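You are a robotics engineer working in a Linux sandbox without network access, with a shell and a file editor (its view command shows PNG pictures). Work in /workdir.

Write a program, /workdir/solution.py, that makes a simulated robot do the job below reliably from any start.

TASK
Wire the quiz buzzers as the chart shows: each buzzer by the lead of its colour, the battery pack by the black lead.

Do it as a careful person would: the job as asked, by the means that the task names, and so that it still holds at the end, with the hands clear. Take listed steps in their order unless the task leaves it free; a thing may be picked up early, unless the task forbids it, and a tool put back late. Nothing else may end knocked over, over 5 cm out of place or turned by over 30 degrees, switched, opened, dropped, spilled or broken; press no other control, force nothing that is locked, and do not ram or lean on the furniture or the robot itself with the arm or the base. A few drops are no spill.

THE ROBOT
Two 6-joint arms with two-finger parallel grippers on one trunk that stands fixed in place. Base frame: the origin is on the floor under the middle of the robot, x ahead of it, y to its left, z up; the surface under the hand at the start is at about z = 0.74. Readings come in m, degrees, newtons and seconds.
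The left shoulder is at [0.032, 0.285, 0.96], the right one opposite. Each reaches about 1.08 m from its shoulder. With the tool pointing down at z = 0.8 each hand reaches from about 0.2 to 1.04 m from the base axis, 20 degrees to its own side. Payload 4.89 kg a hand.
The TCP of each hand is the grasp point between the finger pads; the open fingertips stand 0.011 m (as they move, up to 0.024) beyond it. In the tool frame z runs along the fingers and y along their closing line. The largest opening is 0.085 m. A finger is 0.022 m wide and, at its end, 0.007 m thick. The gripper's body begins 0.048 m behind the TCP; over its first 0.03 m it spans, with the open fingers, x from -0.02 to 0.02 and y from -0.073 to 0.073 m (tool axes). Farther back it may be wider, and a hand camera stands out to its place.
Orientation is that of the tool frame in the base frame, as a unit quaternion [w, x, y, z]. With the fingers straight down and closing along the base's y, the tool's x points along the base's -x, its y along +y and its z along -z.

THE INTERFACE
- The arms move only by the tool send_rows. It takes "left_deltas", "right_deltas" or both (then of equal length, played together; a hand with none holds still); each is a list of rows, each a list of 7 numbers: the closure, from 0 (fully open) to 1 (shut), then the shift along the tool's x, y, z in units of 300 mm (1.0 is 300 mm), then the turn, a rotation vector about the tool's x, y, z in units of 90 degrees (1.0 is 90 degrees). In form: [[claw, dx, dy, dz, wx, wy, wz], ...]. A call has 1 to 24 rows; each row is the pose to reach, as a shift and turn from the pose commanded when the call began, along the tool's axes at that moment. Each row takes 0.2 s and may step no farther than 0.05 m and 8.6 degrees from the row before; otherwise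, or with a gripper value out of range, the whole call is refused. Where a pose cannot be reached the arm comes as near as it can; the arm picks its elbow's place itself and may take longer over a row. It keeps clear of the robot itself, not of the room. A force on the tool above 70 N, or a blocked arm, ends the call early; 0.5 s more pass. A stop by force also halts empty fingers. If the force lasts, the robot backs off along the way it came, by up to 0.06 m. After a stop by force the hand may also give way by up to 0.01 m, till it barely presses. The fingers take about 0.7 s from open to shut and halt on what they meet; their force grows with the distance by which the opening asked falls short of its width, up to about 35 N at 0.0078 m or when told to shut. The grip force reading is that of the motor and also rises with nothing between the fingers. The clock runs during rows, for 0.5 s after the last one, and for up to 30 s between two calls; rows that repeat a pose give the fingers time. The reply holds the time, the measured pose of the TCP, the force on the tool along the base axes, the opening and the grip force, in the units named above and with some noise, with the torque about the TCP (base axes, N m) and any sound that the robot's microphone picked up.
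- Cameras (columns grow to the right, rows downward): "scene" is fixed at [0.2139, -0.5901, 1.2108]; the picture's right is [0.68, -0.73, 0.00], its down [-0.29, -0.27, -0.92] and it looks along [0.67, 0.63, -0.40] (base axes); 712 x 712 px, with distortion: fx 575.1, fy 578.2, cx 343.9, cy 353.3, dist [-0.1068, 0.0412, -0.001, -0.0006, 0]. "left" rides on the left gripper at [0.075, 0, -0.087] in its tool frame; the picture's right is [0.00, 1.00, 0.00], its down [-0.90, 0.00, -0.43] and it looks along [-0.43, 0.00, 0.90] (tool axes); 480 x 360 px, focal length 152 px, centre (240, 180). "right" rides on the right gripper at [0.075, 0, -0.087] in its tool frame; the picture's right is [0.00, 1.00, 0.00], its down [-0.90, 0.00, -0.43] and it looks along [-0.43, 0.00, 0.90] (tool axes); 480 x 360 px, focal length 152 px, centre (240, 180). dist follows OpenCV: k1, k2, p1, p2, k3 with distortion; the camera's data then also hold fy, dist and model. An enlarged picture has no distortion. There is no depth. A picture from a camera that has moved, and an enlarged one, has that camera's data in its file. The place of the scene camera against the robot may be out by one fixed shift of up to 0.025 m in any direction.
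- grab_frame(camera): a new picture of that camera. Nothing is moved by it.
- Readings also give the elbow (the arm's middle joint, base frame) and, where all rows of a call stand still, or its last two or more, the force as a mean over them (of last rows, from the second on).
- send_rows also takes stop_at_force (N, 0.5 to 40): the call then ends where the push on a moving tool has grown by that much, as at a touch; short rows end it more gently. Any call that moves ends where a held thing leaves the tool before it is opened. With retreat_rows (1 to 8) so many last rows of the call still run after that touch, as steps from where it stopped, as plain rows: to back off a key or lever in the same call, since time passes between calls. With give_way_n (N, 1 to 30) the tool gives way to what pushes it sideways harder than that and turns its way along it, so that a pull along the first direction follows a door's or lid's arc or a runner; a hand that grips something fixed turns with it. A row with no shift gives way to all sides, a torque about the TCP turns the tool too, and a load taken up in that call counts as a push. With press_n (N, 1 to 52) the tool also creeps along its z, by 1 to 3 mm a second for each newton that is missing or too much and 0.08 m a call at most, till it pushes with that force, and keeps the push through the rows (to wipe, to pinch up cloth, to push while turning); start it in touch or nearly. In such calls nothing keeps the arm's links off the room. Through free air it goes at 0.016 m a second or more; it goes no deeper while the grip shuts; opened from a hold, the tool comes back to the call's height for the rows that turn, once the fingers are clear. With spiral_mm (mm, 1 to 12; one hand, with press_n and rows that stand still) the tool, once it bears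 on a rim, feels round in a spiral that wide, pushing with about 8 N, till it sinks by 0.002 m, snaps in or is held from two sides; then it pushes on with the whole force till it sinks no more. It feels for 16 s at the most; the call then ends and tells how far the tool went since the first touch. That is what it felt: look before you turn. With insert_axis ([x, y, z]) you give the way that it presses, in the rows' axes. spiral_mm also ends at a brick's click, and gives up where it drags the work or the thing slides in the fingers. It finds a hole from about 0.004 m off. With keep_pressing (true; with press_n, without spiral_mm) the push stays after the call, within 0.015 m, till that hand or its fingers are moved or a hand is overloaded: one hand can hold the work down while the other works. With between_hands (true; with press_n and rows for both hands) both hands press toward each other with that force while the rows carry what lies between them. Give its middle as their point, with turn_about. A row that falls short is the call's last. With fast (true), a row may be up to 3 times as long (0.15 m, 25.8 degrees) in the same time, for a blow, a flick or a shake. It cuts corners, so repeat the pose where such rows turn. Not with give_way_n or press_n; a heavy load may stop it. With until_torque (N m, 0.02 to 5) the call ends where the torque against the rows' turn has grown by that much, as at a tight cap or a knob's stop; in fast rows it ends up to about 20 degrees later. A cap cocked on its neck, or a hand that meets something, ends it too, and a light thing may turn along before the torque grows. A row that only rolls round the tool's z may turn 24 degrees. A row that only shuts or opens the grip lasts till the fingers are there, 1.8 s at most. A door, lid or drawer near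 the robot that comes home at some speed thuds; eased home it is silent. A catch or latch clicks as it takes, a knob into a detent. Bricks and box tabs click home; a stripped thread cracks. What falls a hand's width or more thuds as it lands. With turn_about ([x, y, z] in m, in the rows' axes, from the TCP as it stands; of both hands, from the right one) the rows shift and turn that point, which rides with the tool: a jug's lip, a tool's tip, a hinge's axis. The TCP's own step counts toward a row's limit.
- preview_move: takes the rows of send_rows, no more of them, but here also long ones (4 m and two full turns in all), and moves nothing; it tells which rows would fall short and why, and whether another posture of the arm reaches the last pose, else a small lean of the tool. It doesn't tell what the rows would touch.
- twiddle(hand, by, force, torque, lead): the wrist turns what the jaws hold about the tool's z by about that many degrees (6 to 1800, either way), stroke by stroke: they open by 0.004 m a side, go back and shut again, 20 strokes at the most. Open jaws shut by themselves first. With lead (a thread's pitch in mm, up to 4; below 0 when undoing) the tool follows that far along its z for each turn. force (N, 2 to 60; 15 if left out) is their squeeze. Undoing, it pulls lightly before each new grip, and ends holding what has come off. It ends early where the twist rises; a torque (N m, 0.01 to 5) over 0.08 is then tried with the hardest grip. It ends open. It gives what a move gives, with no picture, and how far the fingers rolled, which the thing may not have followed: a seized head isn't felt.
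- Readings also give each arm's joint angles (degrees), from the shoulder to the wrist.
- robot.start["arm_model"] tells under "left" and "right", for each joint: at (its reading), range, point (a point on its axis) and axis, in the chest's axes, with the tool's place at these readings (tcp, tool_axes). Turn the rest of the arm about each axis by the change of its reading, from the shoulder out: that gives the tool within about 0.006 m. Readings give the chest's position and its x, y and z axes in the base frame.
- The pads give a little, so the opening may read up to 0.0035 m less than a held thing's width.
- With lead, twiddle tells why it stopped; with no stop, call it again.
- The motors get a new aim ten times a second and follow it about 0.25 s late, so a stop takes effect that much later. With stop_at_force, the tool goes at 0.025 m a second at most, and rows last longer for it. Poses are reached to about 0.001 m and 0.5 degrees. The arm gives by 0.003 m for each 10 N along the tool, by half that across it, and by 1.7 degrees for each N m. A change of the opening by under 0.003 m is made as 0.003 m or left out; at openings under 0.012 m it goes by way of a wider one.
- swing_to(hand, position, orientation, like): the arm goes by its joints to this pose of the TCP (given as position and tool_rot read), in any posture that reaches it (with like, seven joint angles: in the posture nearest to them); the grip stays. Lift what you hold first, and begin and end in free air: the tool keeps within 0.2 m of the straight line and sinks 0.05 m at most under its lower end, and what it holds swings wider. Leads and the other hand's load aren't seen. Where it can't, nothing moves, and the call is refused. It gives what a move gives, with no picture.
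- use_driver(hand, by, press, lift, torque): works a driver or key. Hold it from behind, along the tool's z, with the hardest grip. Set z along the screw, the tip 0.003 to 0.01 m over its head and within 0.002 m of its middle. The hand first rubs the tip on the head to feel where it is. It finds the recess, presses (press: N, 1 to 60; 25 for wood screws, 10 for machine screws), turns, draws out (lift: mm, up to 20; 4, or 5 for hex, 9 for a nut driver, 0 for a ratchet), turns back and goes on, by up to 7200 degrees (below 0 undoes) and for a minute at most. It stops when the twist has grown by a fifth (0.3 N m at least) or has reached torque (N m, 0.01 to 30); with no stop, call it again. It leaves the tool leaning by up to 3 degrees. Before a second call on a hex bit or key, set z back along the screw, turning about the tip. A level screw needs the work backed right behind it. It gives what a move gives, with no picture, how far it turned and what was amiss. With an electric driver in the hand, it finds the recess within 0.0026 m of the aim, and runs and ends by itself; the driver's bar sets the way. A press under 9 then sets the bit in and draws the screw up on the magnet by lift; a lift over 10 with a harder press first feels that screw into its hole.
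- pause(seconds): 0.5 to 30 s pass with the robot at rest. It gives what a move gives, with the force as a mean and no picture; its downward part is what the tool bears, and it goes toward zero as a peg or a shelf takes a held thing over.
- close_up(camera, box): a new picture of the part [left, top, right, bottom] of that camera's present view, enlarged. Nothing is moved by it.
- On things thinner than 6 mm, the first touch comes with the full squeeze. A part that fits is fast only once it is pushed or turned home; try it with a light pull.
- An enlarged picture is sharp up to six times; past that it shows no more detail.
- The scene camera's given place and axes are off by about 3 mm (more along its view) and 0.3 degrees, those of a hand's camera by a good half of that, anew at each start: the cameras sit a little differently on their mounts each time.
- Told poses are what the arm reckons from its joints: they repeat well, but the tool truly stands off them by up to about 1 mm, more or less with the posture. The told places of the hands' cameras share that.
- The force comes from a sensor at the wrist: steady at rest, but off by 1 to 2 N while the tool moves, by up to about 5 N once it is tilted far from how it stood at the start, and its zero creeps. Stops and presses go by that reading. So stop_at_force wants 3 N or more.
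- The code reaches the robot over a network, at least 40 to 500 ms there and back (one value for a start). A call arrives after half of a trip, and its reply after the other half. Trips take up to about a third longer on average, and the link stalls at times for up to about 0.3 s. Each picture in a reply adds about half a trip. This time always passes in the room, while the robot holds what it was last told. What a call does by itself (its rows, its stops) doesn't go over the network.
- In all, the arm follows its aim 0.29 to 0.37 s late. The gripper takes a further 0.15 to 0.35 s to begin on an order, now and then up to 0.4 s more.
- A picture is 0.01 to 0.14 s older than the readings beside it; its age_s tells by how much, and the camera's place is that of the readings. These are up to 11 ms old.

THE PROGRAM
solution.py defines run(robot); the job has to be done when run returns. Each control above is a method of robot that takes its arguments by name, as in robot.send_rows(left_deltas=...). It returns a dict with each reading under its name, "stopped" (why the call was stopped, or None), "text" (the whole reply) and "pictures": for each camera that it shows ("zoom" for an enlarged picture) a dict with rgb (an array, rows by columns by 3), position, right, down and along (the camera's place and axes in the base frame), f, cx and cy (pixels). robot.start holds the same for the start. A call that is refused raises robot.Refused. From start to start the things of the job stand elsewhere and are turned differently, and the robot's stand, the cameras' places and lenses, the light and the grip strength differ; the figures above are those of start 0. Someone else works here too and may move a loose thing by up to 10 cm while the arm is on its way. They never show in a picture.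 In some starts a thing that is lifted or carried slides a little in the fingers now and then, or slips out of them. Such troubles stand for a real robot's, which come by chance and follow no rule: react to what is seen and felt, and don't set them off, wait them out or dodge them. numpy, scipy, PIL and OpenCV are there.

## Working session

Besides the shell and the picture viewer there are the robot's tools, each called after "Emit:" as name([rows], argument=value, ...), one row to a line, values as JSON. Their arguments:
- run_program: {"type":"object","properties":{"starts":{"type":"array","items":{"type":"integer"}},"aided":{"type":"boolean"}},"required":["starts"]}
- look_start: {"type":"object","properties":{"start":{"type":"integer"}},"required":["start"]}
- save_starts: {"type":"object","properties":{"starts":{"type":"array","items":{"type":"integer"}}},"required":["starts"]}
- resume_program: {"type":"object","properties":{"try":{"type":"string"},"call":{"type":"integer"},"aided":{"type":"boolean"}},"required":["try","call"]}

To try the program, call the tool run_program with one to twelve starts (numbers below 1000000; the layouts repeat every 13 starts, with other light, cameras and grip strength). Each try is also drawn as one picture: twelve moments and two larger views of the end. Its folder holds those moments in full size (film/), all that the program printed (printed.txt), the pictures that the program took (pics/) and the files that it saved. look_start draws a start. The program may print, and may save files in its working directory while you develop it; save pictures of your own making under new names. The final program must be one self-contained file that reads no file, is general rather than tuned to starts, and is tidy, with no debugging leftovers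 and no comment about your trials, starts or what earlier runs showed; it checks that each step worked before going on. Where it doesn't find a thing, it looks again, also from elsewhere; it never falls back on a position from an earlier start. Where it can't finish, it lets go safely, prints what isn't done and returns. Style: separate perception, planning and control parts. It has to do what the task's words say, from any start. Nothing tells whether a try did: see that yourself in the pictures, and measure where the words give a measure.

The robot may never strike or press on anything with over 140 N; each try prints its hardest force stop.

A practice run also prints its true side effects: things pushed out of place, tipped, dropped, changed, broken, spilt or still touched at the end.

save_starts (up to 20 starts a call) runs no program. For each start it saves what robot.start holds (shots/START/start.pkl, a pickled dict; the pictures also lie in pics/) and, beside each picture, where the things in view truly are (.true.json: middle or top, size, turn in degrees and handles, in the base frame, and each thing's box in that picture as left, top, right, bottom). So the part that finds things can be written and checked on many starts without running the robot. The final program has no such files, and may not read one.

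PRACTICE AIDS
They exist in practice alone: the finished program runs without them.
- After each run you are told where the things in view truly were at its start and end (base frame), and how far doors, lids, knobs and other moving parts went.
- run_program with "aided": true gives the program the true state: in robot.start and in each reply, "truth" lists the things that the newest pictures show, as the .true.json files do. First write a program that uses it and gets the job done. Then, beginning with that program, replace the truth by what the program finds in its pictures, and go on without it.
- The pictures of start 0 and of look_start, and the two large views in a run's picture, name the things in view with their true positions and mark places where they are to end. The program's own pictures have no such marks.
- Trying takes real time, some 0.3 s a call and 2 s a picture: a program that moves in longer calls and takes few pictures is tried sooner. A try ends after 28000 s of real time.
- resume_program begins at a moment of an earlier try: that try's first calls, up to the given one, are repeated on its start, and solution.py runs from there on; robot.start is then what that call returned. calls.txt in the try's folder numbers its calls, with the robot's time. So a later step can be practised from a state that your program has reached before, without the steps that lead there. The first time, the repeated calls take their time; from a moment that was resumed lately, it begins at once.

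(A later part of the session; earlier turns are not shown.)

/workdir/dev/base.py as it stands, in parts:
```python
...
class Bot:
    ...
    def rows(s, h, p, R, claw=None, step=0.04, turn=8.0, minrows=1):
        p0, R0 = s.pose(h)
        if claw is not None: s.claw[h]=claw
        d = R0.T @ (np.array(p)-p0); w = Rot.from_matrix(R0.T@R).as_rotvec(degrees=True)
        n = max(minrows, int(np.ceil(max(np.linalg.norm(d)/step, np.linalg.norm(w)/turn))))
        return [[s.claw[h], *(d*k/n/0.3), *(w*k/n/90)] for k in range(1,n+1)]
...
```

```bash
cd /workdir; cat > dev/sm <<'E'
#!/bin/sh
# compact event summary of a run
grep -E "CONNECT|SETBACK|DRAW_OUT|INSPECT|push_home|CRASH|pop|thud|OVER|above 70|blocked" runs/$1/log.txt | sed -E "s/^\[([0-9]+) t([0-9]+)\] */\1 /; s/CONNECT \((\w+), (unit socket )?(\w+)\[.*/\n\1>\3:/; s/SETBACK (the |its )?//; s/push_home -> /push=/; s/ cpu.*//; s/rows.*heard: (\w+).*/\U\1/; s/rows.*(above 70|blocked).*/\U\1/" | tr '\n' '|' | sed -E 's/\|[0-9]* \|/\n/g; s/\|/ | /g; s/  +/ /g'; echo
E
chmod +x dev/sm; for s in 3 13 17 18 19; do echo "== $s"; dev/sm 010_start$s; done
```

```text
== 3
36 | yellow>4: | 61 push=True 
yellow>yellow: | 64 way to a viewpoint is blocked | 72 plug cannot be grasped | 72 DRAW_OUT (yellow) | 111 push=True 
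green>1: | 137 push=True 
green>green: | 149 fingers came down on something | 174 push=True 
red>2: | 198 push=True 
red>red: | 223 push=True 
blue>3: | 254 push=True 
blue>blue: | 279 push=True 
black>DC: | 291 hand met something | 304 plug has been moved | 306 DRAW_OUT (black) | 340 push=True 
black>battery: | 358 plug cannot be grasped | 358 DRAW_OUT (black) | 362 neither its plug nor its cord can be grasped | 403 push=True | 405 INSPECT (.) | 
== 13
40 | green>1: | 62 push=True 
green>green: | 87 push=True 
yellow>4: | 114 push=True 
yellow>yellow: | 124 plug cannot be grasped | 124 DRAW_OUT (yellow) | 130 fingers came down on something | 148 plug cannot be put in from this grasp | 168 lead is caught | 187 lead is caught | 206 lead is caught | 210 lead is caught
blue>3: | 239 push=False | 240 pin is stuck | 261 plug did not come up | 281 plug did not come up | 285 DRAW_OUT (blue) | 289 neither its plug nor its cord can be grasped | 305 plug did not come up | 325 plug did not come up | 329 plug did not come up
red>2: | 353 push=True 
red>red: | 365 fingers came down on something | 390 push=True 
black>DC: | 409 hand met something | 439 push=False | 441 way down to the socket is blocked | 466 push=True 
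black>battery: | 504 push=False | 505 pin is stuck | 521 fingers did not close on the plug alone | 534 fingers did not close on the plug alone | 536 DRAW_OUT (black) | 540 neither its plug nor its cord can be grasped | 551 fingers did not close on the plug alone | 564 fingers did not close on the plug alone | 566 fingers did not close on the plug alone | 566 INSPECT (.)
yellow>yellow: | 599 lead is caught | 618 OVER BUDGET | 
== 17
39 | green>1: | 60 push=True 
green>green: | 82 push=True 
yellow>4: | 91 way to the plug is blocked | 112 push=True 
yellow>yellow: | 130 lead is caught | 147 fingers did not close on the plug alone | 160 fingers did not close on the plug alone | 162 DRAW_OUT (yellow) | 166 neither its plug nor its cord can be grasped | 177 fingers did not close on the plug alone | 190 fingers did not close on the plug alone | 192 fingers did not close on the plug alone
blue>3: | 217 push=True 
blue>blue: | 226 way to the plug is blocked | 250 push=True 
red>2: | 264 fingers came down on something | 278 fingers came down on something | 280 DRAW_OUT (red) | 315 push=True 
red>red: | 334 fingers came down on something | 359 push=True 
black>DC: | 372 plug has been moved | 385 plug has been moved | 387 DRAW_OUT (black) | 426 push=False | 432 push=True 
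black>battery: | 477 plug is not to be seen | 477 DRAW_OUT (black) | 481 neither its plug nor its cord can be grasped | 532 plug is not to be seen | 532 DRAW_OUT (black) | 536 neither its plug nor its cord can be grasped | 542 plug cannot be grasped | 542 DRAW_OUT (black) | 546 neither its plug nor its cord can be grasped | 546 neither its plug nor its cord can be grasped | 546 INSPECT (.)
yellow>yellow: | 574 fingers came down on something | 586 fingers came down on something | 588 DRAW_OUT (yellow) | 592 neither its plug nor its cord can be grasped | 602 fingers came down on something | 613 OVER BUDGET | 
== 18
41 | green>1: | 64 push=True 
green>green: | 74 hand met something | 97 push=True 
yellow>4: | 110 fingers came down on something | 133 push=False | 140 push=True 
yellow>yellow: | 152 fingers came down on something | 177 push=True 
blue>3: | 194 fingers came down on something | 227 push=False | 228 pin is stuck | 249 plug did not come up | 269 plug did not come up | 273 DRAW_OUT (blue) | 277 neither its plug nor its cord can be grasped | 293 plug did not come up | 297 plug did not come up
red>2: | 318 push=True 
red>red: | 341 push=True 
black>DC: | 381 push=True 
black>battery: | 391 hand met something | 413 push=True | 415 INSPECT (.)
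blue>3: | 453 plug did not come up | 473 plug did not come up | 477 DRAW_OUT (blue) | 481 neither its plug nor its cord can be grasped | 497 plug did not come up | 517 plug did not come up | 521 DRAW_OUT (blue) | 525 neither its plug nor its cord can be grasped | 525 neither its plug nor its cord can be grasped | 525 INSPECT (.)
blue>3: | 563 plug did not come up | 583 plug did not come up | 587 DRAW_OUT (blue) | 591 neither its plug nor its cord can be grasped | 607 plug did not come up | 627 plug did not come up | 631 DRAW_OUT (blue) | 635 neither its plug nor its cord can be grasped | 635 neither its plug nor its cord can be grasped | 635 INSPECT (.) | 645 way to a viewpoint is blocked | 
== 19
40 | green>1: | 68 push=False | 69 pin is stuck | 88 plug did not come up | 106 plug did not come up | 110 DRAW_OUT (green) | 114 neither its plug nor its cord can be grasped | 128 plug did not come up | 146 plug did not come up | 150 plug did not come up
yellow>4: | 162 way to the plug is blocked | 175 way to the plug is blocked | 175 DRAW_OUT (yellow) | 214 push=False | 215 plug cannot be put in from this grasp | 235 fingers came down on something | 269 push=True 
yellow>yellow: | 318 plug is not to be seen | 318 DRAW_OUT (yellow) | 323 neither its plug nor its cord can be grasped | 368 plug is not to be seen | 368 DRAW_OUT (yellow) | 373 neither its plug nor its cord can be grasped | 418 plug is not to be seen | 418 DRAW_OUT (yellow) | 425 fingers came down on something | 427 fingers came down on something
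blue>3: | 451 push=True 
blue>blue: | 461 hand met something | 486 push=True 
red>2: | 513 push=True 
red>red: | 520 way to a viewpoint is blocked | 541 push=True 
black>DC: | 562 plug cannot be put in from this grasp | 591 push=False | 602 push=False | 604 way down to the socket is blocked | 628 push=True 
black>battery: | 675 plug has been moved | 722 OVER BUDGET | 
```

```bash
cd /workdir && echo == 3; dev/lg 010_start3 61 65 260; echo == 19; dev/lg 010_start19 160 163 300;  dev/lg 010_start19 174 175 300; dev/lg 010_start19 518 520 300; echo == 17;  dev/lg 010_start17 89 91 300;  dev/lg 010_start17 224 226 300; echo == 18; dev/lg 010_start18 643 645 300; grep -h "70 N\|too high\|overload" runs/010_start*/log.txt | cut -c1-300
```

```text
== 3
[61 t126]  r 12 {press_n: 25.0} [0.8473, -0.042, 0.8038] F [-24.7, -3.8, 3.7] w 0.016 heard: snap
[61 t126] push_home -> True 
[62 t128]  r 3  [0.8473, -0.0421, 0.8039] F [-0.6, -0.4, 0.0] w 0.026 
[63 t130]  r 6 g12 [0.8532, -0.0426, 0.8217] F [-1.6, -1.0, 1.4] w 0.026 stop 2 (right hand): FORCE
[63 t130] CONNECT (yellow, yellow[690.8 231.9 780. ])
[64 t131]  r 10  [0.8541, -0.0699, 0.8344] F [0.2, -0.9, -0.6] w 0.0565 stops so far: 1, the hardest at 70 N | stop 4 (right hand): the force on the tool passed its limit at 70 N (the readings are from after the stop)
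[64 t131] SETBACK the way to a viewpoint is blocked
[65 t133]  r 3  [0.8534, -0.0703, 0.8324] F [-1.8, 0.1, 0.8] w 0.0255 stops so far: 1, the hardest at 70 N
== 19
[160 t310]  r 5  [0.9092, -0.0771, 0.8985] F [-0.2, -0.8, 0.5] w 0.0852 
[161 t310]   pic z161
[161 t310] measure_plug -> yellow[ 878.1 -118.1  748. ]h-143.3p-0.0 
[161 t310] choose_grasp -> G[ 888.7 -117.3  770.9][-143.   -5.  -14.]w23 cpu1.0
[161 t310] TAKE (right, yellow[ 878.1 -118.1  748. ]h-143.3p-0.0, G[ 888.7 -117.3  770.9][-143.   -5.  -14.]w23)
[162 t315]  r 24  [0.9035, -0.099, 0.8894] F [-0.2, 0.1, 0.3] w 0.0228 
[162 t315] SETBACK the way to the plug is blocked
[163 t320]  r 19  [0.4008, -0.4722, 1.0801] F [0.4, -0.4, 0.1] w 0.0852 
[174 t342]   pic z174
[174 t342] measure_plug -> yellow[ 878.2 -118.3  748. ]h-143.8p-0.0 
[174 t342] choose_grasp -> G[ 888.8 -117.6  770.9][-144.   -5.  -14.]w23 cpu1.1
[174 t342] TAKE (right, yellow[ 878.2 -118.3  748. ]h-143.8p-0.0, G[ 888.8 -117.6  770.9][-144.   -5.  -14.]w23)
[175 t346]  r 24  [0.9044, -0.1009, 0.8915] F [0.0, -0.1, 0.5] w 0.0228 
[175 t346] SETBACK the way to the plug is blocked
[175 t346] DRAW_OUT (yellow)
[518 t1198]  l 6  [0.8504, 0.3204, 0.8866] F [0.1, 0.4, 1.1] w 0.0852 stops so far: 1, the hardest at 87 N
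[519 t1198]   pic z519
[520 t1200]  l 4  [0.8511, 0.4004, 0.8868] F [0.3, -0.2, 0.5] w 0.0852 stops so far: 1, the hardest at 87 N
[520 t1200] SETBACK the way to a viewpoint is blocked
== 17
[89 t253]  r 5  [0.8788, -0.0398, 0.8878] F [1.0, -0.4, 0.6] w 0.0853 
[90 t253]   pic z090
[90 t253] measure_plug -> yellow[825.6 -80.4 751.8]h-161.3p1.3 
[90 t253] choose_grasp -> G[836.8 -82.9 775.2][-162.    4.  -14.]w34 
[90 t253] TAKE (right, yellow[825.6 -80.4 751.8]h-161.3p1.3, G[836.8 -82.9 775.2][-162.    4.  -14.]w34)
[91 t259]  r 24  [0.863, -0.0739, 0.8805] F [0.1, 0.7, -0.5] w 0.0343 
[91 t259] SETBACK the way to the plug is blocked
[224 t640]  r 4  [0.8725, -0.2716, 0.8866] F [1.1, -0.6, 0.3] w 0.0853 
[225 t640]   pic z225
[225 t640] measure_plug -> blue[ 813.3 -310.8  748. ]h-88.9p-0.0 
[225 t640] choose_grasp -> G[ 813.1 -303.3  768. ][-89.  10.   0.]w34 
[225 t640] TAKE (right, blue[ 813.3 -310.8  748. ]h-88.9p-0.0, G[ 813.1 -303.3  768. ][-89.  10.   0.]w34)
[226 t645]  r 16  [0.8203, -0.2853, 0.872] F [0.3, 0.0, -0.3] w 0.034 
[226 t645] SETBACK the way to the plug is blocked
== 18
[643 t1510]  r 5  [0.7288, -0.0826, 0.9398] F [-1.2, 0.8, 0.6] w 0.085 
[644 t1510]   pic z644
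[644 t1510] colour_share -> 1.00 
[644 t1510] colour_share -> 1.00 
[645 t1512]  r 7  [0.8979, -0.0757, 0.9425] F [-1.0, 1.1, 0.2] w 0.085 
[645 t1512] SETBACK the way to a viewpoint is blocked
[64 t131]   rows r 10  [0.8541, -0.0699, 0.8344] F [0.2, -0.9, -0.6] w 0.0565 stops so far: 1, the hardest at 70 N | stopped in row 4 (right hand): the force on the tool passed its limit at 70 N (the readings are from after the stop); the commanded pose is now the measured one
[65 t133]   rows r 3  [0.8534, -0.0703, 0.8324] F [-1.8, 0.1, 0.8] w 0.0255 stops so far: 1, the hardest at 70 N
[66 t136]   rows r 5 {'stop_at_force': 12.0} [0.8512, -0.0702, 0.8726] F [-0.2, -0.8, -0.9] w 0.0255 stops so far: 1, the hardest at 70 N
[67 t139]   rows r 9  [0.9439, -0.2326, 1.0357] F [0.2, -0.6, -2.2] w 0.0853 stops so far: 1, the hardest at 70 N
[69 t142]   rows r 7  [0.881, -0.2667, 0.8847] F [0.3, 0.0, -0.4] w 0.0853 stops so far: 1, the hardest at 70 N
[71 t144]   rows r 5  [0.8812, -0.1862, 0.8844] F [0.2, -0.9, -0.9] w 0.0853 stops so far: 1, the hardest at 70 N
[73 t161]   rows r 4  [0.8626, -0.2192, 0.9342] F [-0.1, 0.5, -0.7] w 0.0853 stops so far: 1, the hardest at 70 N
[75 t163]   rows r 5  [0.8639, -0.1388, 0.9344] F [0.3, -0.8, -0.4] w 0.0853 stops so far: 1, the hardest at 70 N
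[77 t166]   rows r 7  [0.8749, -0.2127, 0.8723] F [-0.1, 0.1, -0.4] w 0.018 stops so far: 1, the hardest at 70 N
[78 t171]   rows r 7 {'stop_at_force': 6.0} [0.8756, -0.2121, 0.7641] F [-0.2, 0.1, 0.9] w 0.018 stops so far: 1, the hardest at 70 N | stopped in row 7 (right hand): the force on the tool changed by as much as was asked; the commanded pose now lies on the row's line, as far along as the tool got
[79 t173]   rows r 3  [0.8756, -0.2121, 0.7641] F [-0.6, 0.0, 0.0] w 0.0027 stops so far: 1, the hardest at 70 N
[80 t179]   rows r 7 {'stop_at_force': 12.0} [0.8751, -0.2128, 0.875] F [-0.2, -0.4, -0.8] w 0.0027 stops so far: 1, the hardest at 70 N
[81 t192]   rows r 14 {'stop_at_force': 6.0} [0.742, 0.0515, 0.8754] F [0.1, -0.5, -0.2] w 0.0027 stops so far: 1, the hardest at 70 N
[82 t198]   rows r 7 {'stop_at_force': 6.0} [0.6736, 0.0522, 0.7778] F [0.0, 0.6, -0.6] w 0.0027 stops so far: 1, the hardest at 70 N
[83 t200]   rows r 3  [0.6736, 0.0522, 0.7778] F [0.0, 0.4, -0.3] w 0.0255 stops so far: 1, the hardest at 70 N
[84 t205]   rows r 7 {'stop_at_force': 12.0} [0.6728, 0.0518, 0.8755] F [0.0, 0.0, -0.6] w 0.0255 stops so far: 1, the hardest at 70 N
[85 t209]   rows r 18  [0.4007, -0.4702, 1.0809] F [-0.2, -0.1, 0.3] w 0.0853 stops so far: 1, the hardest at 70 N
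[86 t214]   rows l 18  [0.8363, 0.0492, 1.0261] F [-0.2, 1.2, -0.1] w 0.0853 stops so far: 1, the hardest at 70 N
[88 t216]   rows l 7  [0.6598, 0.0489, 1.0193] F [0.3, 0.5, -0.1] w 0.0853 stops so far: 1, the hardest at 70 N
[90 t219]   rows l 6  [0.6834, 0.0029, 0.8895] F [0.1, 0.9, 0.3] w 0.0853 stops so far: 1, the hardest at 70 N
[92 t221]   rows l 4  [0.6841, 0.0828, 0.8893] F [-0.2, 0.1, 0.2] w 0.0853 stops so far: 1, the hardest at 70 N
[94 t227]   rows l 24  [0.6619, 0.0515, 0.8786] F [0.0, 0.5, 1.4] w 0.034 stops so far: 1, the hardest at 70 N
[95 t229]   rows l 6  [0.6581, 0.0457, 0.877] F [-0.2, 0.5, 1.1] w 0.034 stops so far: 1, the hardest at 70 N
[96 t233]   rows l 5 {'stop_at_force': 6.0} [0.6452, 0.0436, 0.8037] F [-0.2, 0.6, 1.4] w 0.034 stops so far: 1, the hardest at 70 N
[98 t236]   rows l 4 {'stop_at_force': 6.0} [0.6391, 0.0426, 0.7695] F [-0.3, -0.2, 1.4] w 0.034 stops so far: 1, the hardest at 70 N
[99 t237]   rows l 2 {'stop_at_force': 6.0} [0.6393, 0.0441, 0.7684] F [-0.6, 0.1, 1.5] w 0.034 stops so far: 1, the hardest at 70 N
[100 t239]   rows l 3  [0.6393, 0.0441, 0.7684] F [-0.8, -0.1, 1.6] w 0.016 stops so far: 1, the hardest at 70 N
[102 t245]   rows l 8 {'stop_at_force': 12.0} [0.6481, 0.046, 0.8754] F [-0.6, -0.3, 0.5] w 0.016 stops so far: 1, the hardest at 70 N
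[103 t253]   rows l 24 {'stop_at_force': 6.0} [0.6126, 0.2087, 0.8749] F [0.2, 0.4, -0.1] w 0.016 stops so far: 1, the hardest at 70 N
[104 t255]   rows l 5 {'stop_at_force': 6.0} [0.6074, 0.2304, 0.8747] F [0.2, -0.1, -0.3] w 0.016 stops so far: 1, the hardest at 70 N
[105 t260]   rows l 5 {'stop_at_force': 6.0} [0.6069, 0.2303, 0.8008] F [0.1, 0.4, 0.0] w 0.016 stops so far: 1, the hardest at 70 N
[107 t262]   rows l 3 {'stop_at_force': 6.0} [0.6275, 0.2301, 0.8005] F [-0.2, 0.1, -0.6] w 0.016 stops so far: 1, the hardest at 70 N
[108 t263]   rows l 2 {'stop_at_force': 6.0} [0.6265, 0.2302, 0.8004] F [0.0, 0.1, -0.6] w 0.016 stops so far: 1, the hardest at 70 N
[109 t269]   rows l 6 {'press_n': 25.0, 'spiral_mm': 4.0} [0.6539, 0.2299, 0.8014] F [-2.1, 0.4, -0.6] w 0.016 the left tool went since the first touch: [0.0075, -0.0003, 0.0008] | stops so far: 1, the hardest at 70 N | stopped in row 6 (left hand): it sank and bears again, or is held from two sides
[110 t272]   rows l 12 {'press_n': 25.0} [0.6543, 0.2298, 0.8015] F [-24.9, 2.2, 4.4] w 0.016 stops so far: 1, the hardest at 70 N
[111 t275]   rows l 12 {'press_n': 25.0} [0.6648, 0.2297, 0.7998] F [-26.2, 4.1, 5.6] w 0.016 heard: snap | stops so far: 1, the hardest at 70 N
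[112 t277]   rows l 3  [0.6654, 0.2294, 0.7996] F [-0.2, 0.6, -0.4] w 0.026 stops so far: 1, the hardest at 70 N
[113 t281]   rows l 6 {'stop_at_force': 12.0} [0.6637, 0.2296, 0.8746] F [0.2, 0.5, -1.1] w 0.026 stops so far: 1, the hardest at 70 N
[114 t285]   rows l 13  [0.4005, 0.4709, 1.0715] F [0.0, 0.1, -0.2] w 0.0853 stops so far: 1, the hardest at 70 N
[115 t289]   rows r 16  [0.8595, -0.2296, 1.0173] F [-0.4, 0.3, -0.7] w 0.0853 stops so far: 1, the hardest at 70 N
[117 t291]   rows r 6  [0.8938, -0.2843, 0.8879] F [0.3, 0.0, -0.3] w 0.0853 stops so far: 1, the hardest at 70 N
[119 t294]   rows r 5  [0.8938, -0.2047, 0.8877] F [-0.2, -0.3, -0.5] w 0.0853 stops so far: 1, the hardest at 70 N
[121 t300]   rows r 24  [0.8741, -0.2485, 0.8776] F [0.1, -0.5, 0.0] w 0.0335 stops so far: 1, the hardest at 70 N
[122 t302]   rows r 6  [0.8705, -0.2557, 0.8756] F [0.1, 0.4, 0.2] w 0.0335 stops so far: 1, the hardest at 70 N
[123 t306]   rows r 5 {'stop_at_force': 6.0} [0.8557, -0.2494, 0.8044] F [0.0, 0.1, 1.0] w 0.0335 stops so far: 1, the hardest at 70 N
[125 t309]   rows r 4 {'stop_at_force': 6.0} [0.8489, -0.2469, 0.7704] F [0.0, 0.4, 0.4] w 0.0335 stops so far: 1, the hardest at 70 N
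[126 t310]   rows r 2 {'stop_at_force': 6.0} [0.8495, -0.2462, 0.7697] F [-0.7, 0.1, 0.7] w 0.0335 stops so far: 1, the hardest at 70 N
[127 t312]   rows r 3  [0.8496, -0.2463, 0.7703] F [0.2, 0.3, 2.1] w 0.0168 stops so far: 1, the hardest at 70 N
[129 t318]   rows r 8 {'stop_at_force': 12.0} [0.859, -0.2509, 0.8741] F [-0.5, 0.4, 0.4] w 0.0165 stops so far: 1, the hardest at 70 N
[130 t331]   rows r 24 {'stop_at_force': 6.0} [0.796, 0.0392, 0.875] F [-0.6, -0.8, -0.8] w 0.0165 stops so far: 1, the hardest at 70 N
[131 t334]   rows r 6 {'stop_at_force': 6.0} [0.785, 0.0918, 0.8747] F [0.0, -0.7, -1.7] w 0.0165 stops so far: 1, the hardest at 70 N
[132 t338]   rows r 5 {'stop_at_force': 6.0} [0.785, 0.0915, 0.8024] F [-0.3, -0.5, -1.1] w 0.0165 stops so far: 1, the hardest at 70 N
[134 t341]   rows r 3 {'stop_at_force': 6.0} [0.8049, 0.0899, 0.8022] F [-0.8, 0.4, -1.8] w 0.0165 stops so far: 1, the hardest at 70 N
[135 t346]   rows r 6 {'press_n': 25.0, 'spiral_mm': 4.0} [0.8342, 0.0901, 0.8026] F [3.3, 1.3, -2.1] w 0.016 the right tool went since the first touch: [0.0119, 0.0003, 0.0004] | stops so far: 1, the hardest at 70 N | stopped in row 6 (right hand): it sank and bears again, or is held from two sides
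[136 t349]   rows r 12 {'press_n': 25.0} [0.8397, 0.0907, 0.8029] F [-23.2, -5.6, 0.6] w 0.016 stops so far: 1, the hardest at 70 N
[137 t353]   rows r 12 {'press_n': 25.0} [0.841, 0.0904, 0.8016] F [-25.8, -4.5, 2.8] w 0.016 heard: snap | stops so far: 1, the hardest at 70 N
[138 t355]   rows r 3  [0.8412, 0.0905, 0.8008] F [0.1, -0.3, -1.1] w 0.026 stops so far: 1, the hardest at 70 N
[139 t359]   rows r 5 {'stop_at_force': 12.0} [0.8395, 0.0907, 0.8743] F [-0.7, 0.3, -1.3] w 0.026 stops so far: 1, the hardest at 70 N
[140 t362]   rows r 11  [0.8608, -0.231, 1.0168] F [0.5, -0.3, -0.8] w 0.0848 stops so far: 1, the hardest at 70 N
[142 t364]   rows r 6  [0.8748, -0.2702, 0.8868] F [0.3, 0.2, -0.8] w 0.0848 stops so far: 1, the hardest at 70 N
[144 t367]   rows r 5  [0.8752, -0.1906, 0.8869] F [-0.1, -0.2, -0.9] w 0.0848 stops so far: 1, the hardest at 70 N
[146 t371]   rows r 17  [0.8376, -0.2038, 0.874] F [-0.5, -0.3, 0.3] w 0.0335 stops so far: 1, the hardest at 70 N
[147 t376]   rows r 5 {'stop_at_force': 6.0} [0.8313, -0.2163, 0.8025] F [0.1, -0.8, 0.4] w 0.0335 stops so far: 1, the hardest at 70 N
[149 t378]   rows r 4 {'stop_at_force': 6.0} [0.8293, -0.2207, 0.7782] F [-0.3, -0.2, 2.3] w 0.0335 stops so far: 1, the hardest at 70 N | stopped in row 3 (right hand): the force on the tool changed by as much as was asked; the commanded pose now lies on the row's line, as far along as the tool got
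[150 t380]   rows r 3  [0.8292, -0.2206, 0.7793] F [-1.2, -0.2, 2.3] w 0.026 stops so far: 1, the hardest at 70 N
[151 t385]   rows r 7 {'stop_at_force': 12.0} [0.8334, -0.2115, 0.8748] F [0.0, -0.6, -0.4] w 0.0255 stops so far: 1, the hardest at 70 N
[152 t389]   rows r 17  [0.8599, -0.2296, 1.0171] F [0.2, 0.4, -0.5] w 0.0848 stops so far: 1, the hardest at 70 N
[154 t391]   rows r 6  [0.8712, -0.2716, 0.8872] F [-0.5, -0.1, 0.6] w 0.0848 stops so far: 1, the hardest at 70 N
[156 t394]   rows r 5  [0.8713, -0.1914, 0.887] F [-0.2, -0.7, -0.3] w 0.0848 stops so far: 1, the hardest at 70 N
[158 t398]   rows r 16  [0.8344, -0.2033, 0.8753] F [-0.1, -0.8, -0.6] w 0.034 stops so far: 1, the hardest at 70 N
[159 t402]   rows r 5 {'stop_at_force': 6.0} [0.8264, -0.2161, 0.8037] F [-0.4, -1.1, 0.3] w 0.034 stops so far: 1, the hardest at 70 N
[161 t405]   rows r 4 {'stop_at_force': 6.0} [0.8232, -0.2223, 0.7691] F [-0.4, -1.3, 0.1] w 0.034 stops so far: 1, the hardest at 70 N
[162 t406]   rows r 2 {'stop_at_force': 6.0} [0.8225, -0.2231, 0.7705] F [0.2, -0.3, -0.1] w 0.034 stops so far: 1, the hardest at 70 N
[163 t408]   rows r 3  [0.8226, -0.223, 0.7707] F [0.3, -0.2, 0.4] w 0.0168 stops so far: 1, the hardest at 70 N
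[165 t414]   rows r 8 {'stop_at_force': 12.0} [0.827, -0.2148, 0.8754] F [0.1, -0.9, -0.6] w 0.0168 stops so far: 1, the hardest at 70 N
[166 t437]   rows r 24 {'stop_at_force': 6.0} [0.6365, -0.0913, 0.8753] F [0.2, 0.1, -1.5] w 0.016 stops so far: 1, the hardest at 70 N
[167 t440]   rows r 4 {'stop_at_force': 6.0} [0.6101, -0.1325, 0.875] F [0.3, 0.2, -1.6] w 0.016 stops so far: 1, the hardest at 70 N
[168 t444]   rows r 5 {'stop_at_force': 6.0} [0.61, -0.1324, 0.8029] F [-0.2, 0.3, -0.6] w 0.016 stops so far: 1, the hardest at 70 N
[170 t446]   rows r 3 {'stop_at_force': 6.0} [0.6326, -0.1306, 0.8049] F [-0.5, 0.0, -1.1] w 0.016 stops so far: 1, the hardest at 70 N
[171 t448]   rows r 2 {'stop_at_force': 6.0} [0.6333, -0.1298, 0.805] F [-0.5, 0.0, -1.0] w 0.016 stops so far: 1, the hardest at 70 N
[172 t453]   rows r 6 {'press_n': 25.0, 'spiral_mm': 4.0} [0.6596, -0.1305, 0.8051] F [-2.5, 0.2, -1.5] w 0.016 the right tool went since the first touch: [0.0074, -0.0003, 0.0007] | stops so far: 1, the hardest at 70 N | stopped in row 6 (right hand): it sank and bears again, or is held from two si
[173 t456]   rows r 12 {'press_n': 25.0} [0.66, -0.1304, 0.8052] F [-24.3, -1.4, 4.3] w 0.016 stops so far: 1, the hardest at 70 N
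[174 t459]   rows r 12 {'press_n': 25.0} [0.671, -0.1305, 0.8035] F [-25.2, -1.0, 4.3] w 0.016 heard: snap | stops so far: 1, the hardest at 70 N
[175 t462]   rows r 3  [0.6711, -0.1303, 0.8028] F [-0.1, -0.4, 0.1] w 0.026 stops so far: 1, the hardest at 70 N
[176 t466]   rows r 5 {'stop_at_force': 12.0} [0.6719, -0.1303, 0.8746] F [-0.5, 0.0, -1.2] w 0.026 stops so far: 1, the hardest at 70 N
[177 t469]   rows r 14  [0.4003, -0.4694, 1.0717] F [-0.4, 0.7, -0.3] w 0.0848 stops so far: 1, the hardest at 70 N
< truncated lines 138-193 >
..., 2.4] w 0.016 stops so far: 1, the hardest at 70 N
[254 t697]   rows r 12 {'press_n': 25.0} [0.8418, 0.0024, 0.7991] F [-15.0, -1.3, -0.5] w 0.016 heard: snap | stops so far: 1, the hardest at 70 N
[255 t700]   rows r 3  [0.8418, 0.0023, 0.7992] F [0.1, -0.1, -0.9] w 0.0255 stops so far: 1, the hardest at 70 N
[256 t704]   rows r 7 {'stop_at_force': 12.0} [0.8368, 0.0031, 0.8747] F [-0.6, -0.2, -0.8] w 0.026 stops so far: 1, the hardest at 70 N
[257 t706]   rows r 9  [0.8619, -0.23, 1.0174] F [-0.2, 0.7, -0.4] w 0.0853 stops so far: 1, the hardest at 70 N
[259 t709]   rows r 7  [0.8425, -0.3691, 0.8865] F [0.5, 0.4, -0.3] w 0.0853 stops so far: 1, the hardest at 70 N
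[261 t711]   rows r 4  [0.8421, -0.2885, 0.887] F [0.0, -0.3, -0.5] w 0.0853 stops so far: 1, the hardest at 70 N
[263 t716]   rows r 18  [0.7978, -0.3034, 0.8736] F [-0.5, -0.2, 0.0] w 0.0345 stops so far: 1, the hardest at 70 N
[264 t720]   rows r 5 {'stop_at_force': 6.0} [0.7952, -0.3154, 0.8005] F [-0.5, -0.2, 0.5] w 0.0345 stops so far: 1, the hardest at 70 N
[266 t723]   rows r 4 {'stop_at_force': 6.0} [0.7938, -0.3212, 0.7663] F [0.3, 0.4, 0.2] w 0.0345 stops so far: 1, the hardest at 70 N
[267 t724]   rows r 2 {'stop_at_force': 6.0} [0.7896, -0.3216, 0.7682] F [0.1, -0.7, -0.1] w 0.0345 stops so far: 1, the hardest at 70 N
[268 t726]   rows r 3  [0.7896, -0.3216, 0.7681] F [0.2, -0.7, 0.0] w 0.016 stops so far: 1, the hardest at 70 N
[270 t732]   rows r 8 {'stop_at_force': 12.0} [0.7923, -0.3131, 0.875] F [-0.4, -0.4, -0.3] w 0.016 stops so far: 1, the hardest at 70 N
[271 t755]   rows r 24 {'stop_at_force': 6.0} [0.6179, -0.2082, 0.8744] F [0.8, 0.3, -0.8] w 0.016 stops so far: 1, the hardest at 70 N
[272 t757]   rows r 3 {'stop_at_force': 6.0} [0.6108, -0.2322, 0.8753] F [0.1, 0.7, -0.8] w 0.016 stops so far: 1, the hardest at 70 N
[273 t761]   rows r 5 {'stop_at_force': 6.0} [0.6106, -0.2323, 0.7998] F [0.6, 0.0, -1.3] w 0.016 stops so far: 1, the hardest at 70 N
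[275 t763]   rows r 3 {'stop_at_force': 6.0} [0.6316, -0.23, 0.7999] F [0.3, 0.3, -0.8] w 0.016 stops so far: 1, the hardest at 70 N
[276 t764]   rows r 2 {'stop_at_force': 6.0} [0.6305, -0.23, 0.8002] F [0.2, 0.4, -1.3] w 0.016 stops so far: 1, the hardest at 70 N
[277 t772]   rows r 6 {'press_n': 25.0, 'spiral_mm': 4.0} [0.6592, -0.2303, 0.8009] F [-2.1, 0.3, -0.6] w 0.016 the right tool went since the first touch: [0.0088, -0.0001, 0.0006] | stops so far: 1, the hardest at 70 N | stopped in row 6 (right hand): it sank and bears again, or is held from two si
[278 t775]   rows r 12 {'press_n': 25.0} [0.6595, -0.2302, 0.801] F [-25.0, -1.0, 3.1] w 0.016 stops so far: 1, the hardest at 70 N
[279 t778]   rows r 12 {'press_n': 25.0} [0.669, -0.2304, 0.7996] F [-26.8, -0.7, 4.7] w 0.016 heard: snap | stops so far: 1, the hardest at 70 N
[280 t781]   rows r 3  [0.669, -0.2304, 0.7998] F [-0.1, -0.4, -0.6] w 0.026 stops so far: 1, the hardest at 70 N
[281 t785]   rows r 7 {'stop_at_force': 12.0} [0.667, -0.2304, 0.8748] F [0.3, 0.5, -1.9] w 0.026 stops so far: 1, the hardest at 70 N
[282 t788]   rows r 13  [0.4016, -0.4696, 1.0736] F [-0.2, 0.4, 0.0] w 0.0848 stops so far: 1, the hardest at 70 N
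[283 t792]   rows l 15  [0.8626, 0.3323, 1.0211] F [0.0, 0.6, -0.4] w 0.0853 stops so far: 1, the hardest at 70 N
[285 t795]   rows l 6  [0.8637, 0.3178, 0.891] F [0.0, 0.6, 0.4] w 0.0853 stops so far: 1, the hardest at 70 N
[287 t797]   rows l 4  [0.8634, 0.3974, 0.8907] F [0.0, 0.2, -0.4] w 0.0853 stops so far: 1, the hardest at 70 N
[289 t803]   rows l 24  [0.8416, 0.3564, 0.8798] F [-0.7, 0.1, -0.3] w 0.0345 stops so far: 1, the hardest at 70 N
[290 t805]   rows l 5  [0.8383, 0.351, 0.8776] F [-0.3, 0.1, 0.0] w 0.0345 stops so far: 1, the hardest at 70 N
[291 t809]   rows l 5 {'stop_at_force': 6.0} [0.8284, 0.354, 0.8054] F [-0.4, -0.2, 0.7] w 0.0345 stops so far: 1, the hardest at 70 N
[292 t811]   rows l 3  [0.8283, 0.354, 0.8054] F [-0.2, -0.2, 0.7] w 0.0265 stops so far: 1, the hardest at 70 N
[293 t815]   rows l 5 {'stop_at_force': 12.0} [0.835, 0.3521, 0.8746] F [-0.4, -0.2, -0.5] w 0.0265 stops so far: 1, the hardest at 70 N
[294 t820]   rows l 24  [0.857, 0.3324, 1.0002] F [-0.4, 0.6, -1.0] w 0.0853 stops so far: 1, the hardest at 70 N
[295 t822]   rows l 5  [0.86, 0.3295, 1.0171] F [-0.6, 0.5, -0.2] w 0.0853 stops so far: 1, the hardest at 70 N
[297 t825]   rows l 6  [0.8585, 0.3149, 0.8866] F [-0.1, 0.8, -0.3] w 0.0853 stops so far: 1, the hardest at 70 N
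[299 t826]   rows l 4  [0.858, 0.3956, 0.8877] F [-0.2, 0.1, -0.1] w 0.0853 stops so far: 1, the hardest at 70 N
[301 t833]   rows l 24  [0.8352, 0.3547, 0.876] F [-0.3, -0.1, 0.3] w 0.034 stops so far: 1, the hardest at 70 N
[302 t835]   rows l 5  [0.8328, 0.3488, 0.8746] F [-1.0, 0.1, 0.0] w 0.034 stops so far: 1, the hardest at 70 N
[303 t839]   rows l 5 {'stop_at_force': 6.0} [0.8199, 0.3517, 0.8026] F [-0.5, -0.3, 0.6] w 0.034 stops so far: 1, the hardest at 70 N
[305 t841]   rows l 3  [0.82, 0.3518, 0.8021] F [-0.7, -0.8, 0.3] w 0.026 stops so far: 1, the hardest at 70 N
[306 t845]   rows l 5 {'stop_at_force': 12.0} [0.8286, 0.349, 0.8749] F [-0.5, 0.0, 0.1] w 0.026 stops so far: 1, the hardest at 70 N
[307 t851]   rows l 24  [0.844, 0.2764, 0.9296] F [0.0, 0.9, -0.7] w 0.0853 stops so far: 1, the hardest at 70 N
[308 t852]   rows l 5  [0.8454, 0.2665, 0.9367] F [-0.5, 0.5, -0.5] w 0.0853 stops so far: 1, the hardest at 70 N
[310 t854]   rows l 4  [0.8449, 0.3461, 0.937] F [-0.1, 0.1, 0.0] w 0.0853 stops so far: 1, the hardest at 70 N
[312 t857]   rows l 5  [0.858, 0.3415, 0.8745] F [0.0, 0.4, 0.5] w 0.018 stops so far: 1, the hardest at 70 N
[313 t862]   rows l 7 {'stop_at_force': 6.0} [0.8579, 0.3423, 0.7651] F [-0.9, 0.2, 1.1] w 0.018 stops so far: 1, the hardest at 70 N
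[314 t864]   rows l 2 {'stop_at_force': 6.0} [0.8585, 0.3411, 0.765] F [-0.9, 1.1, 2.1] w 0.018 stops so far: 1, the hardest at 70 N
[315 t866]   rows l 3  [0.8585, 0.3412, 0.7649] F [-0.3, 0.8, 2.7] w 0.0027 stops so far: 1, the hardest at 70 N
[316 t871]   rows l 8 {'stop_at_force': 12.0} [0.8585, 0.3403, 0.8747] F [-0.9, 0.2, -0.6] w 0.0027 stops so far: 1, the hardest at 70 N
[317 t885]   rows l 15 {'stop_at_force': 6.0} [0.7403, 0.0526, 0.8733] F [-0.3, 0.6, -0.1] w 0.0027 stops so far: 1, the hardest at 70 N
[318 t891]   rows l 7 {'stop_at_force': 6.0} [0.6664, 0.0526, 0.775] F [-0.3, 0.6, 0.4] w 0.0027 stops so far: 1, the hardest at 70 N
[319 t893]   rows l 3  [0.6664, 0.0526, 0.775] F [-0.3, 0.3, 0.5] w 0.026 stops so far: 1, the hardest at 70 N
[320 t898]   rows l 7 {'stop_at_force': 12.0} [0.6644, 0.0523, 0.873] F [-0.2, 0.1, -0.7] w 0.026 stops so far: 1, the hardest at 70 N
[321 t901]   rows l 8  [0.8339, 0.0492, 1.0229] F [-0.4, 1.1, -0.5] w 0.0853 stops so far: 1, the hardest at 70 N
[323 t904]   rows l 11  [0.8837, 0.363, 0.8868] F [-0.3, -0.1, -0.2] w 0.0853 stops so far: 1, the hardest at 70 N
[325 t906]   rows l 4  [0.884, 0.4433, 0.8873] F [-0.3, 0.2, -0.3] w 0.0853 stops so far: 1, the hardest at 70 N
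[327 t911]   rows l 16  [0.8301, 0.3774, 0.8743] F [-1.0, 0.2, -1.0] w 0.0335 stops so far: 1, the hardest at 70 N
[328 t915]   rows l 5 {'stop_at_force': 6.0} [0.8307, 0.3901, 0.8015] F [-1.2, 0.3, -0.7] w 0.0335 stops so far: 1, the hardest at 70 N
[330 t918]   rows l 4 {'stop_at_force': 6.0} [0.8299, 0.3962, 0.7677] F [-1.5, -0.1, -0.5] w 0.0335 stops so far: 1, the hardest at 70 N
[331 t919]   rows l 2 {'stop_at_force': 6.0} [0.8307, 0.3969, 0.7675] F [-1.3, 0.2, -1.0] w 0.0335 stops so far: 1, the hardest at 70 N
[332 t921]   rows l 3  [0.8307, 0.3969, 0.7676] F [-1.3, -0.2, -0.4] w 0.016 stops so far: 1, the hardest at 70 N
[334 t927]   rows l 7 {'stop_at_force': 12.0} [0.8304, 0.3884, 0.8746] F [-0.8, -0.1, -1.7] w 0.016 stops so far: 1, the hardest at 70 N
[335 t938]   rows l 15 {'stop_at_force': 6.0} [0.7861, 0.1443, 0.8744] F [0.1, 1.4, -0.5] w 0.016 stops so far: 1, the hardest at 70 N
[336 t942]   rows l 6 {'stop_at_force': 6.0} [0.7862, 0.1446, 0.7994] F [-0.2, 1.1, -0.2] w 0.016 stops so far: 1, the hardest at 70 N
[338 t945]   rows l 4 {'stop_at_force': 6.0} [0.8256, 0.1429, 0.799] F [-0.9, 0.9, -0.8] w 0.016 stops so far: 1, the hardest at 70 N
[339 t946]   rows l 2 {'stop_at_force': 6.0} [0.8264, 0.1423, 0.7998] F [-0.9, 1.0, -1.2] w 0.016 stops so far: 1, the hardest at 70 N
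[340 t952]   rows l 6 {'press_n': 25.0, 'spiral_mm': 4.0} [0.8437, 0.1421, 0.8011] F [-3.8, 0.0, 1.9] w 0.016 the left tool went since the first touch: [0.0084, 0.0, 0.0015] | heard: snap | stops so far: 1, the hardest at 70 N | stopped in row 6 (left hand): it sank and bears again, or is held from 
[341 t954]   rows l 3  [0.8445, 0.1418, 0.8003] F [-0.5, 0.5, -0.5] w 0.0255 stops so far: 1, the hardest at 70 N
[342 t958]   rows l 5 {'stop_at_force': 12.0} [0.8397, 0.1418, 0.8745] F [-0.4, 0.5, -1.0] w 0.0255 stops so far: 1, the hardest at 70 N
[343 t960]   rows l 8  [0.8612, 0.3302, 1.0169] F [-0.8, 0.8, -0.7] w 0.0853 stops so far: 1, the hardest at 70 N
[345 t963]   rows l 5  [0.9735, 0.33, 1.0303] F [0.0, 0.8, -1.0] w 0.0853 stops so far: 1, the hardest at 70 N
[347 t966]   rows l 9  [1.0777, 0.5328, 0.9502] F [0.7, 1.0, -2.0] w 0.0853 stops so far: 1, the hardest at 70 N
[349 t968]   rows l 5  [1.0779, 0.6133, 0.9498] F [1.0, 1.3, -1.8] w 0.0853 stops so far: 1, the hardest at 70 N
[351 t970]   rows l 4  [1.0617, 0.6498, 0.9411] F [0.8, 1.1, -1.9] w 0.0853 stops so far: 1, the hardest at 70 N
[353 t972]   rows l 5  [1.0329, 0.7299, 0.9503] F [1.2, 1.1, -2.1] w 0.0853 stops so far: 1, the hardest at 70 N
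[355 t975]   rows l 5  [1.0776, 0.6446, 0.9499] F [0.7, 1.8, -2.2] w 0.0853 stops so far: 1, the hardest at 70 N
[357 t978]   rows l 5  [1.049, 0.7237, 0.9579] F [1.0, 1.7, -2.4] w 0.0853 stops so far: 1, the hardest at 70 N
[359 t986]   rows l 6  [1.0469, 0.6024, 0.9892] F [0.0, 1.7, -1.8] w 0.0848 stops so far: 1, the hardest at 70 N
[361 t988]   rows l 5  [1.0182, 0.6826, 0.9959] F [0.7, 1.8, -2.3] w 0.0848 stops so far: 1, the hardest at 70 N
[363 t992]   rows l 11  [0.9727, 0.3297, 1.0307] F [0.1, 1.7, -0.9] w 0.0853 stops so far: 1, the hardest at 70 N
[365 t995]   rows l 9  [1.0775, 0.5332, 0.9499] F [0.6, 1.3, -2.3] w 0.0853 stops so far: 1, the hardest at 70 N
[367 t997]   rows l 5  [1.0779, 0.6128, 0.9504] F [0.6, 0.9, -1.8] w 0.0853 stops so far: 1, the hardest at 70 N
[369 t999]   rows l 4  [1.0613, 0.6498, 0.9413] F [0.8, 1.4, -1.5] w 0.0853 stops so far: 1, the hardest at 70 N
[371 t1002]   rows l 5  [1.0329, 0.7298, 0.9497] F [0.9, 1.2, -2.1] w 0.0853 stops so far: 1, the hardest at 70 N
[373 t1004]   rows l 5  [1.0781, 0.6434, 0.9498] F [0.3, 2.1, -2.0] w 0.0853 stops so far: 1, the hardest at 70 N
[375 t1006]   rows l 5  [1.049, 0.7242, 0.9581] F [0.9, 1.1, -2.2] w 0.0853 stops so far: 1, the hardest at 70 N
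[377 t1010]   rows l 14  [0.8611, 0.3296, 1.0172] F [-0.7, 1.4, -0.6] w 0.0848 stops so far: 1, the hardest at 70 N
[379 t1013]   rows l 10  [0.9224, 0.05, 1.0449] F [0.5, 1.9, -1.4] w 0.0853 stops so far: 1, the hardest at 70 N
[381 t1016]   rows l 5  [0.8379, 0.0501, 1.024] F [-0.1, 1.1, -0.5] w 0.0853 stops so far: 1, the hardest at 70 N
[383 t1019]   rows l 11  [0.6612, 0.3299, 1.0177] F [-0.3, 0.2, -0.3] w 0.0853 stops so far: 1, the hardest at 70 N
[385 t1023]   rows l 11  [0.6708, 0.0338, 0.8873] F [-0.6, 1.1, -0.3] w 0.0853 stops so far: 1, the hardest at 70 N
[387 t1025]   rows l 5  [0.6715, 0.114, 0.8876] F [-0.4, 0.5, -0.6] w 0.0853 stops so far: 1, the hardest at 70 N
[389 t1031]   rows l 24  [0.6265, 0.0817, 0.8777] F [-0.1, 1.1, -0.4] w 0.0345 stops so far: 1, the hardest at 70 N
[390 t1033]   rows l 6  [0.618, 0.0759, 0.8751] F [0.2, 0.8, -0.2] w 0.0345 stops so far: 1, the hardest at 70 N
[391 t1037]   rows l 5 {'stop_at_force': 6.0} [0.6207, 0.0765, 0.8023] F [-0.6, 0.9, -0.1] w 0.0345 stops so far: 1, the hardest at 70 N
[393 t1040]   rows l 4 {'stop_at_force': 6.0} [0.6222, 0.0765, 0.7669] F [-0.7, 0.5, 0.1] w 0.0345 stops so far: 1, the hardest at 70 N
[394 t1042]   rows l 3  [0.6222, 0.0765, 0.767] F [-0.7, 0.3, 0.2] w 0.016 stops so far: 1, the hardest at 70 N
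[396 t1048]   rows l 8 {'stop_at_force': 12.0} [0.6209, 0.0761, 0.8747] F [-0.6, 0.6, -0.9] w 0.016 stops so far: 1, the hardest at 70 N
[397 t1061]   rows l 24 {'stop_at_force': 6.0} [0.6115, 0.37, 0.875] F [0.3, 0.5, -0.1] w 0.016 stops so far: 1, the hardest at 70 N
[398 t1065]   rows l 7 {'stop_at_force': 6.0} [0.6094, 0.4366, 0.8754] F [-0.3, 0.1, -1.0] w 0.016 stops so far: 1, the hardest at 70 N
[399 t1069]   rows l 6 {'stop_at_force': 6.0} [0.6091, 0.4368, 0.795] F [-0.3, 0.8, -0.6] w 0.016 stops so far: 1, the hardest at 70 N
[401 t1072]   rows l 4 {'stop_at_force': 6.0} [0.6481, 0.4366, 0.7949] F [-0.9, 0.9, -0.8] w 0.016 stops so far: 1, the hardest at 70 N
[402 t1074]   rows l 2 {'stop_at_force': 6.0} [0.6473, 0.4374, 0.795] F [-0.6, 0.7, -0.7] w 0.016 stops so far: 1, the hardest at 70 N
[403 t1078]   rows l 6 {'press_n': 25.0, 'spiral_mm': 4.0} [0.6665, 0.4352, 0.7957] F [-3.3, 1.4, -1.1] w 0.016 the left tool went since the first touch: [0.0082, -0.0002, 0.0006] | heard: snap | stops so far: 1, the hardest at 70 N | stopped in row 6 (left hand): it sank and bears again, or is held
[404 t1080]   rows l 3  [0.6664, 0.4353, 0.7957] F [-1.2, 1.2, -1.0] w 0.0255 stops so far: 1, the hardest at 70 N
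[405 t1084]   rows l 7 {'stop_at_force': 12.0} [0.6602, 0.436, 0.8743] F [0.1, 0.8, -0.6] w 0.0255 stops so far: 1, the hardest at 70 N
[406 t1088]   rows l 15  [0.8602, -0.036, 0.9583] F [0.0, 1.7, -0.9] w 0.0853 stops so far: 1, the hardest at 70 N
[408 t1090]   rows l 5  [0.8827, 0.0442, 0.948] F [-1.0, 0.6, -0.8] w 0.0853 stops so far: 1, the hardest at 70 N
[410 t1093]   rows l 9  [0.7277, 0.2416, 0.9376] F [-0.4, 0.6, 0.0] w 0.0853 stops so far: 1, the hardest at 70 N
[412 t1095]   rows l 4  [0.7278, 0.3214, 0.9379] F [-0.4, 0.6, -0.3] w 0.0853 stops so far: 1, the hardest at 70 N
[414 t1098]   rows l 10  [0.883, 0.0776, 0.9476] F [-0.1, 1.8, -0.6] w 0.0853 stops so far: 1, the hardest at 70 N
[416 t1100]   rows l 5  [0.9037, 0.1583, 0.9376] F [-0.6, 0.3, -0.7] w 0.0853 stops so far: 1, the hardest at 70 N
[418 t1105]   rows l 18  [0.4007, 0.47, 1.0799] F [0.1, 0.1, -0.3] w 0.0853 stops so far: 1, the hardest at 70 N
[419 t1108]   rows r 13  [0.7307, -0.2203, 0.9397] F [-0.4, 0.0, -0.1] w 0.0848 stops so far: 1, the hardest at 70 N
[421 t1110]   rows r 5  [0.73, -0.1407, 0.9395] F [-0.3, 0.2, -0.6] w 0.0848 stops so far: 1, the hardest at 70 N
[423 t1114]   rows r 15  [0.401, -0.4689, 1.0733] F [-0.2, 0.2, -0.2] w 0.0848 stops so far: 1, the hardest at 70 N
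[424 t1118]   rows l 12  [0.7283, 0.3969, 0.9379] F [-0.8, 0.7, -0.7] w 0.0853 stops so far: 1, the hardest at 70 N
[426 t1120]   rows l 4  [0.7286, 0.4769, 0.9378] F [-0.3, 0.5, -0.6] w 0.0853 stops so far: 1, the hardest at 70 N
[428 t1123]   rows l 11  [0.4005, 0.4698, 1.0805] F [-0.4, 0.0, -0.2] w 0.0853 stops so far: 1, the hardest at 70 N
```

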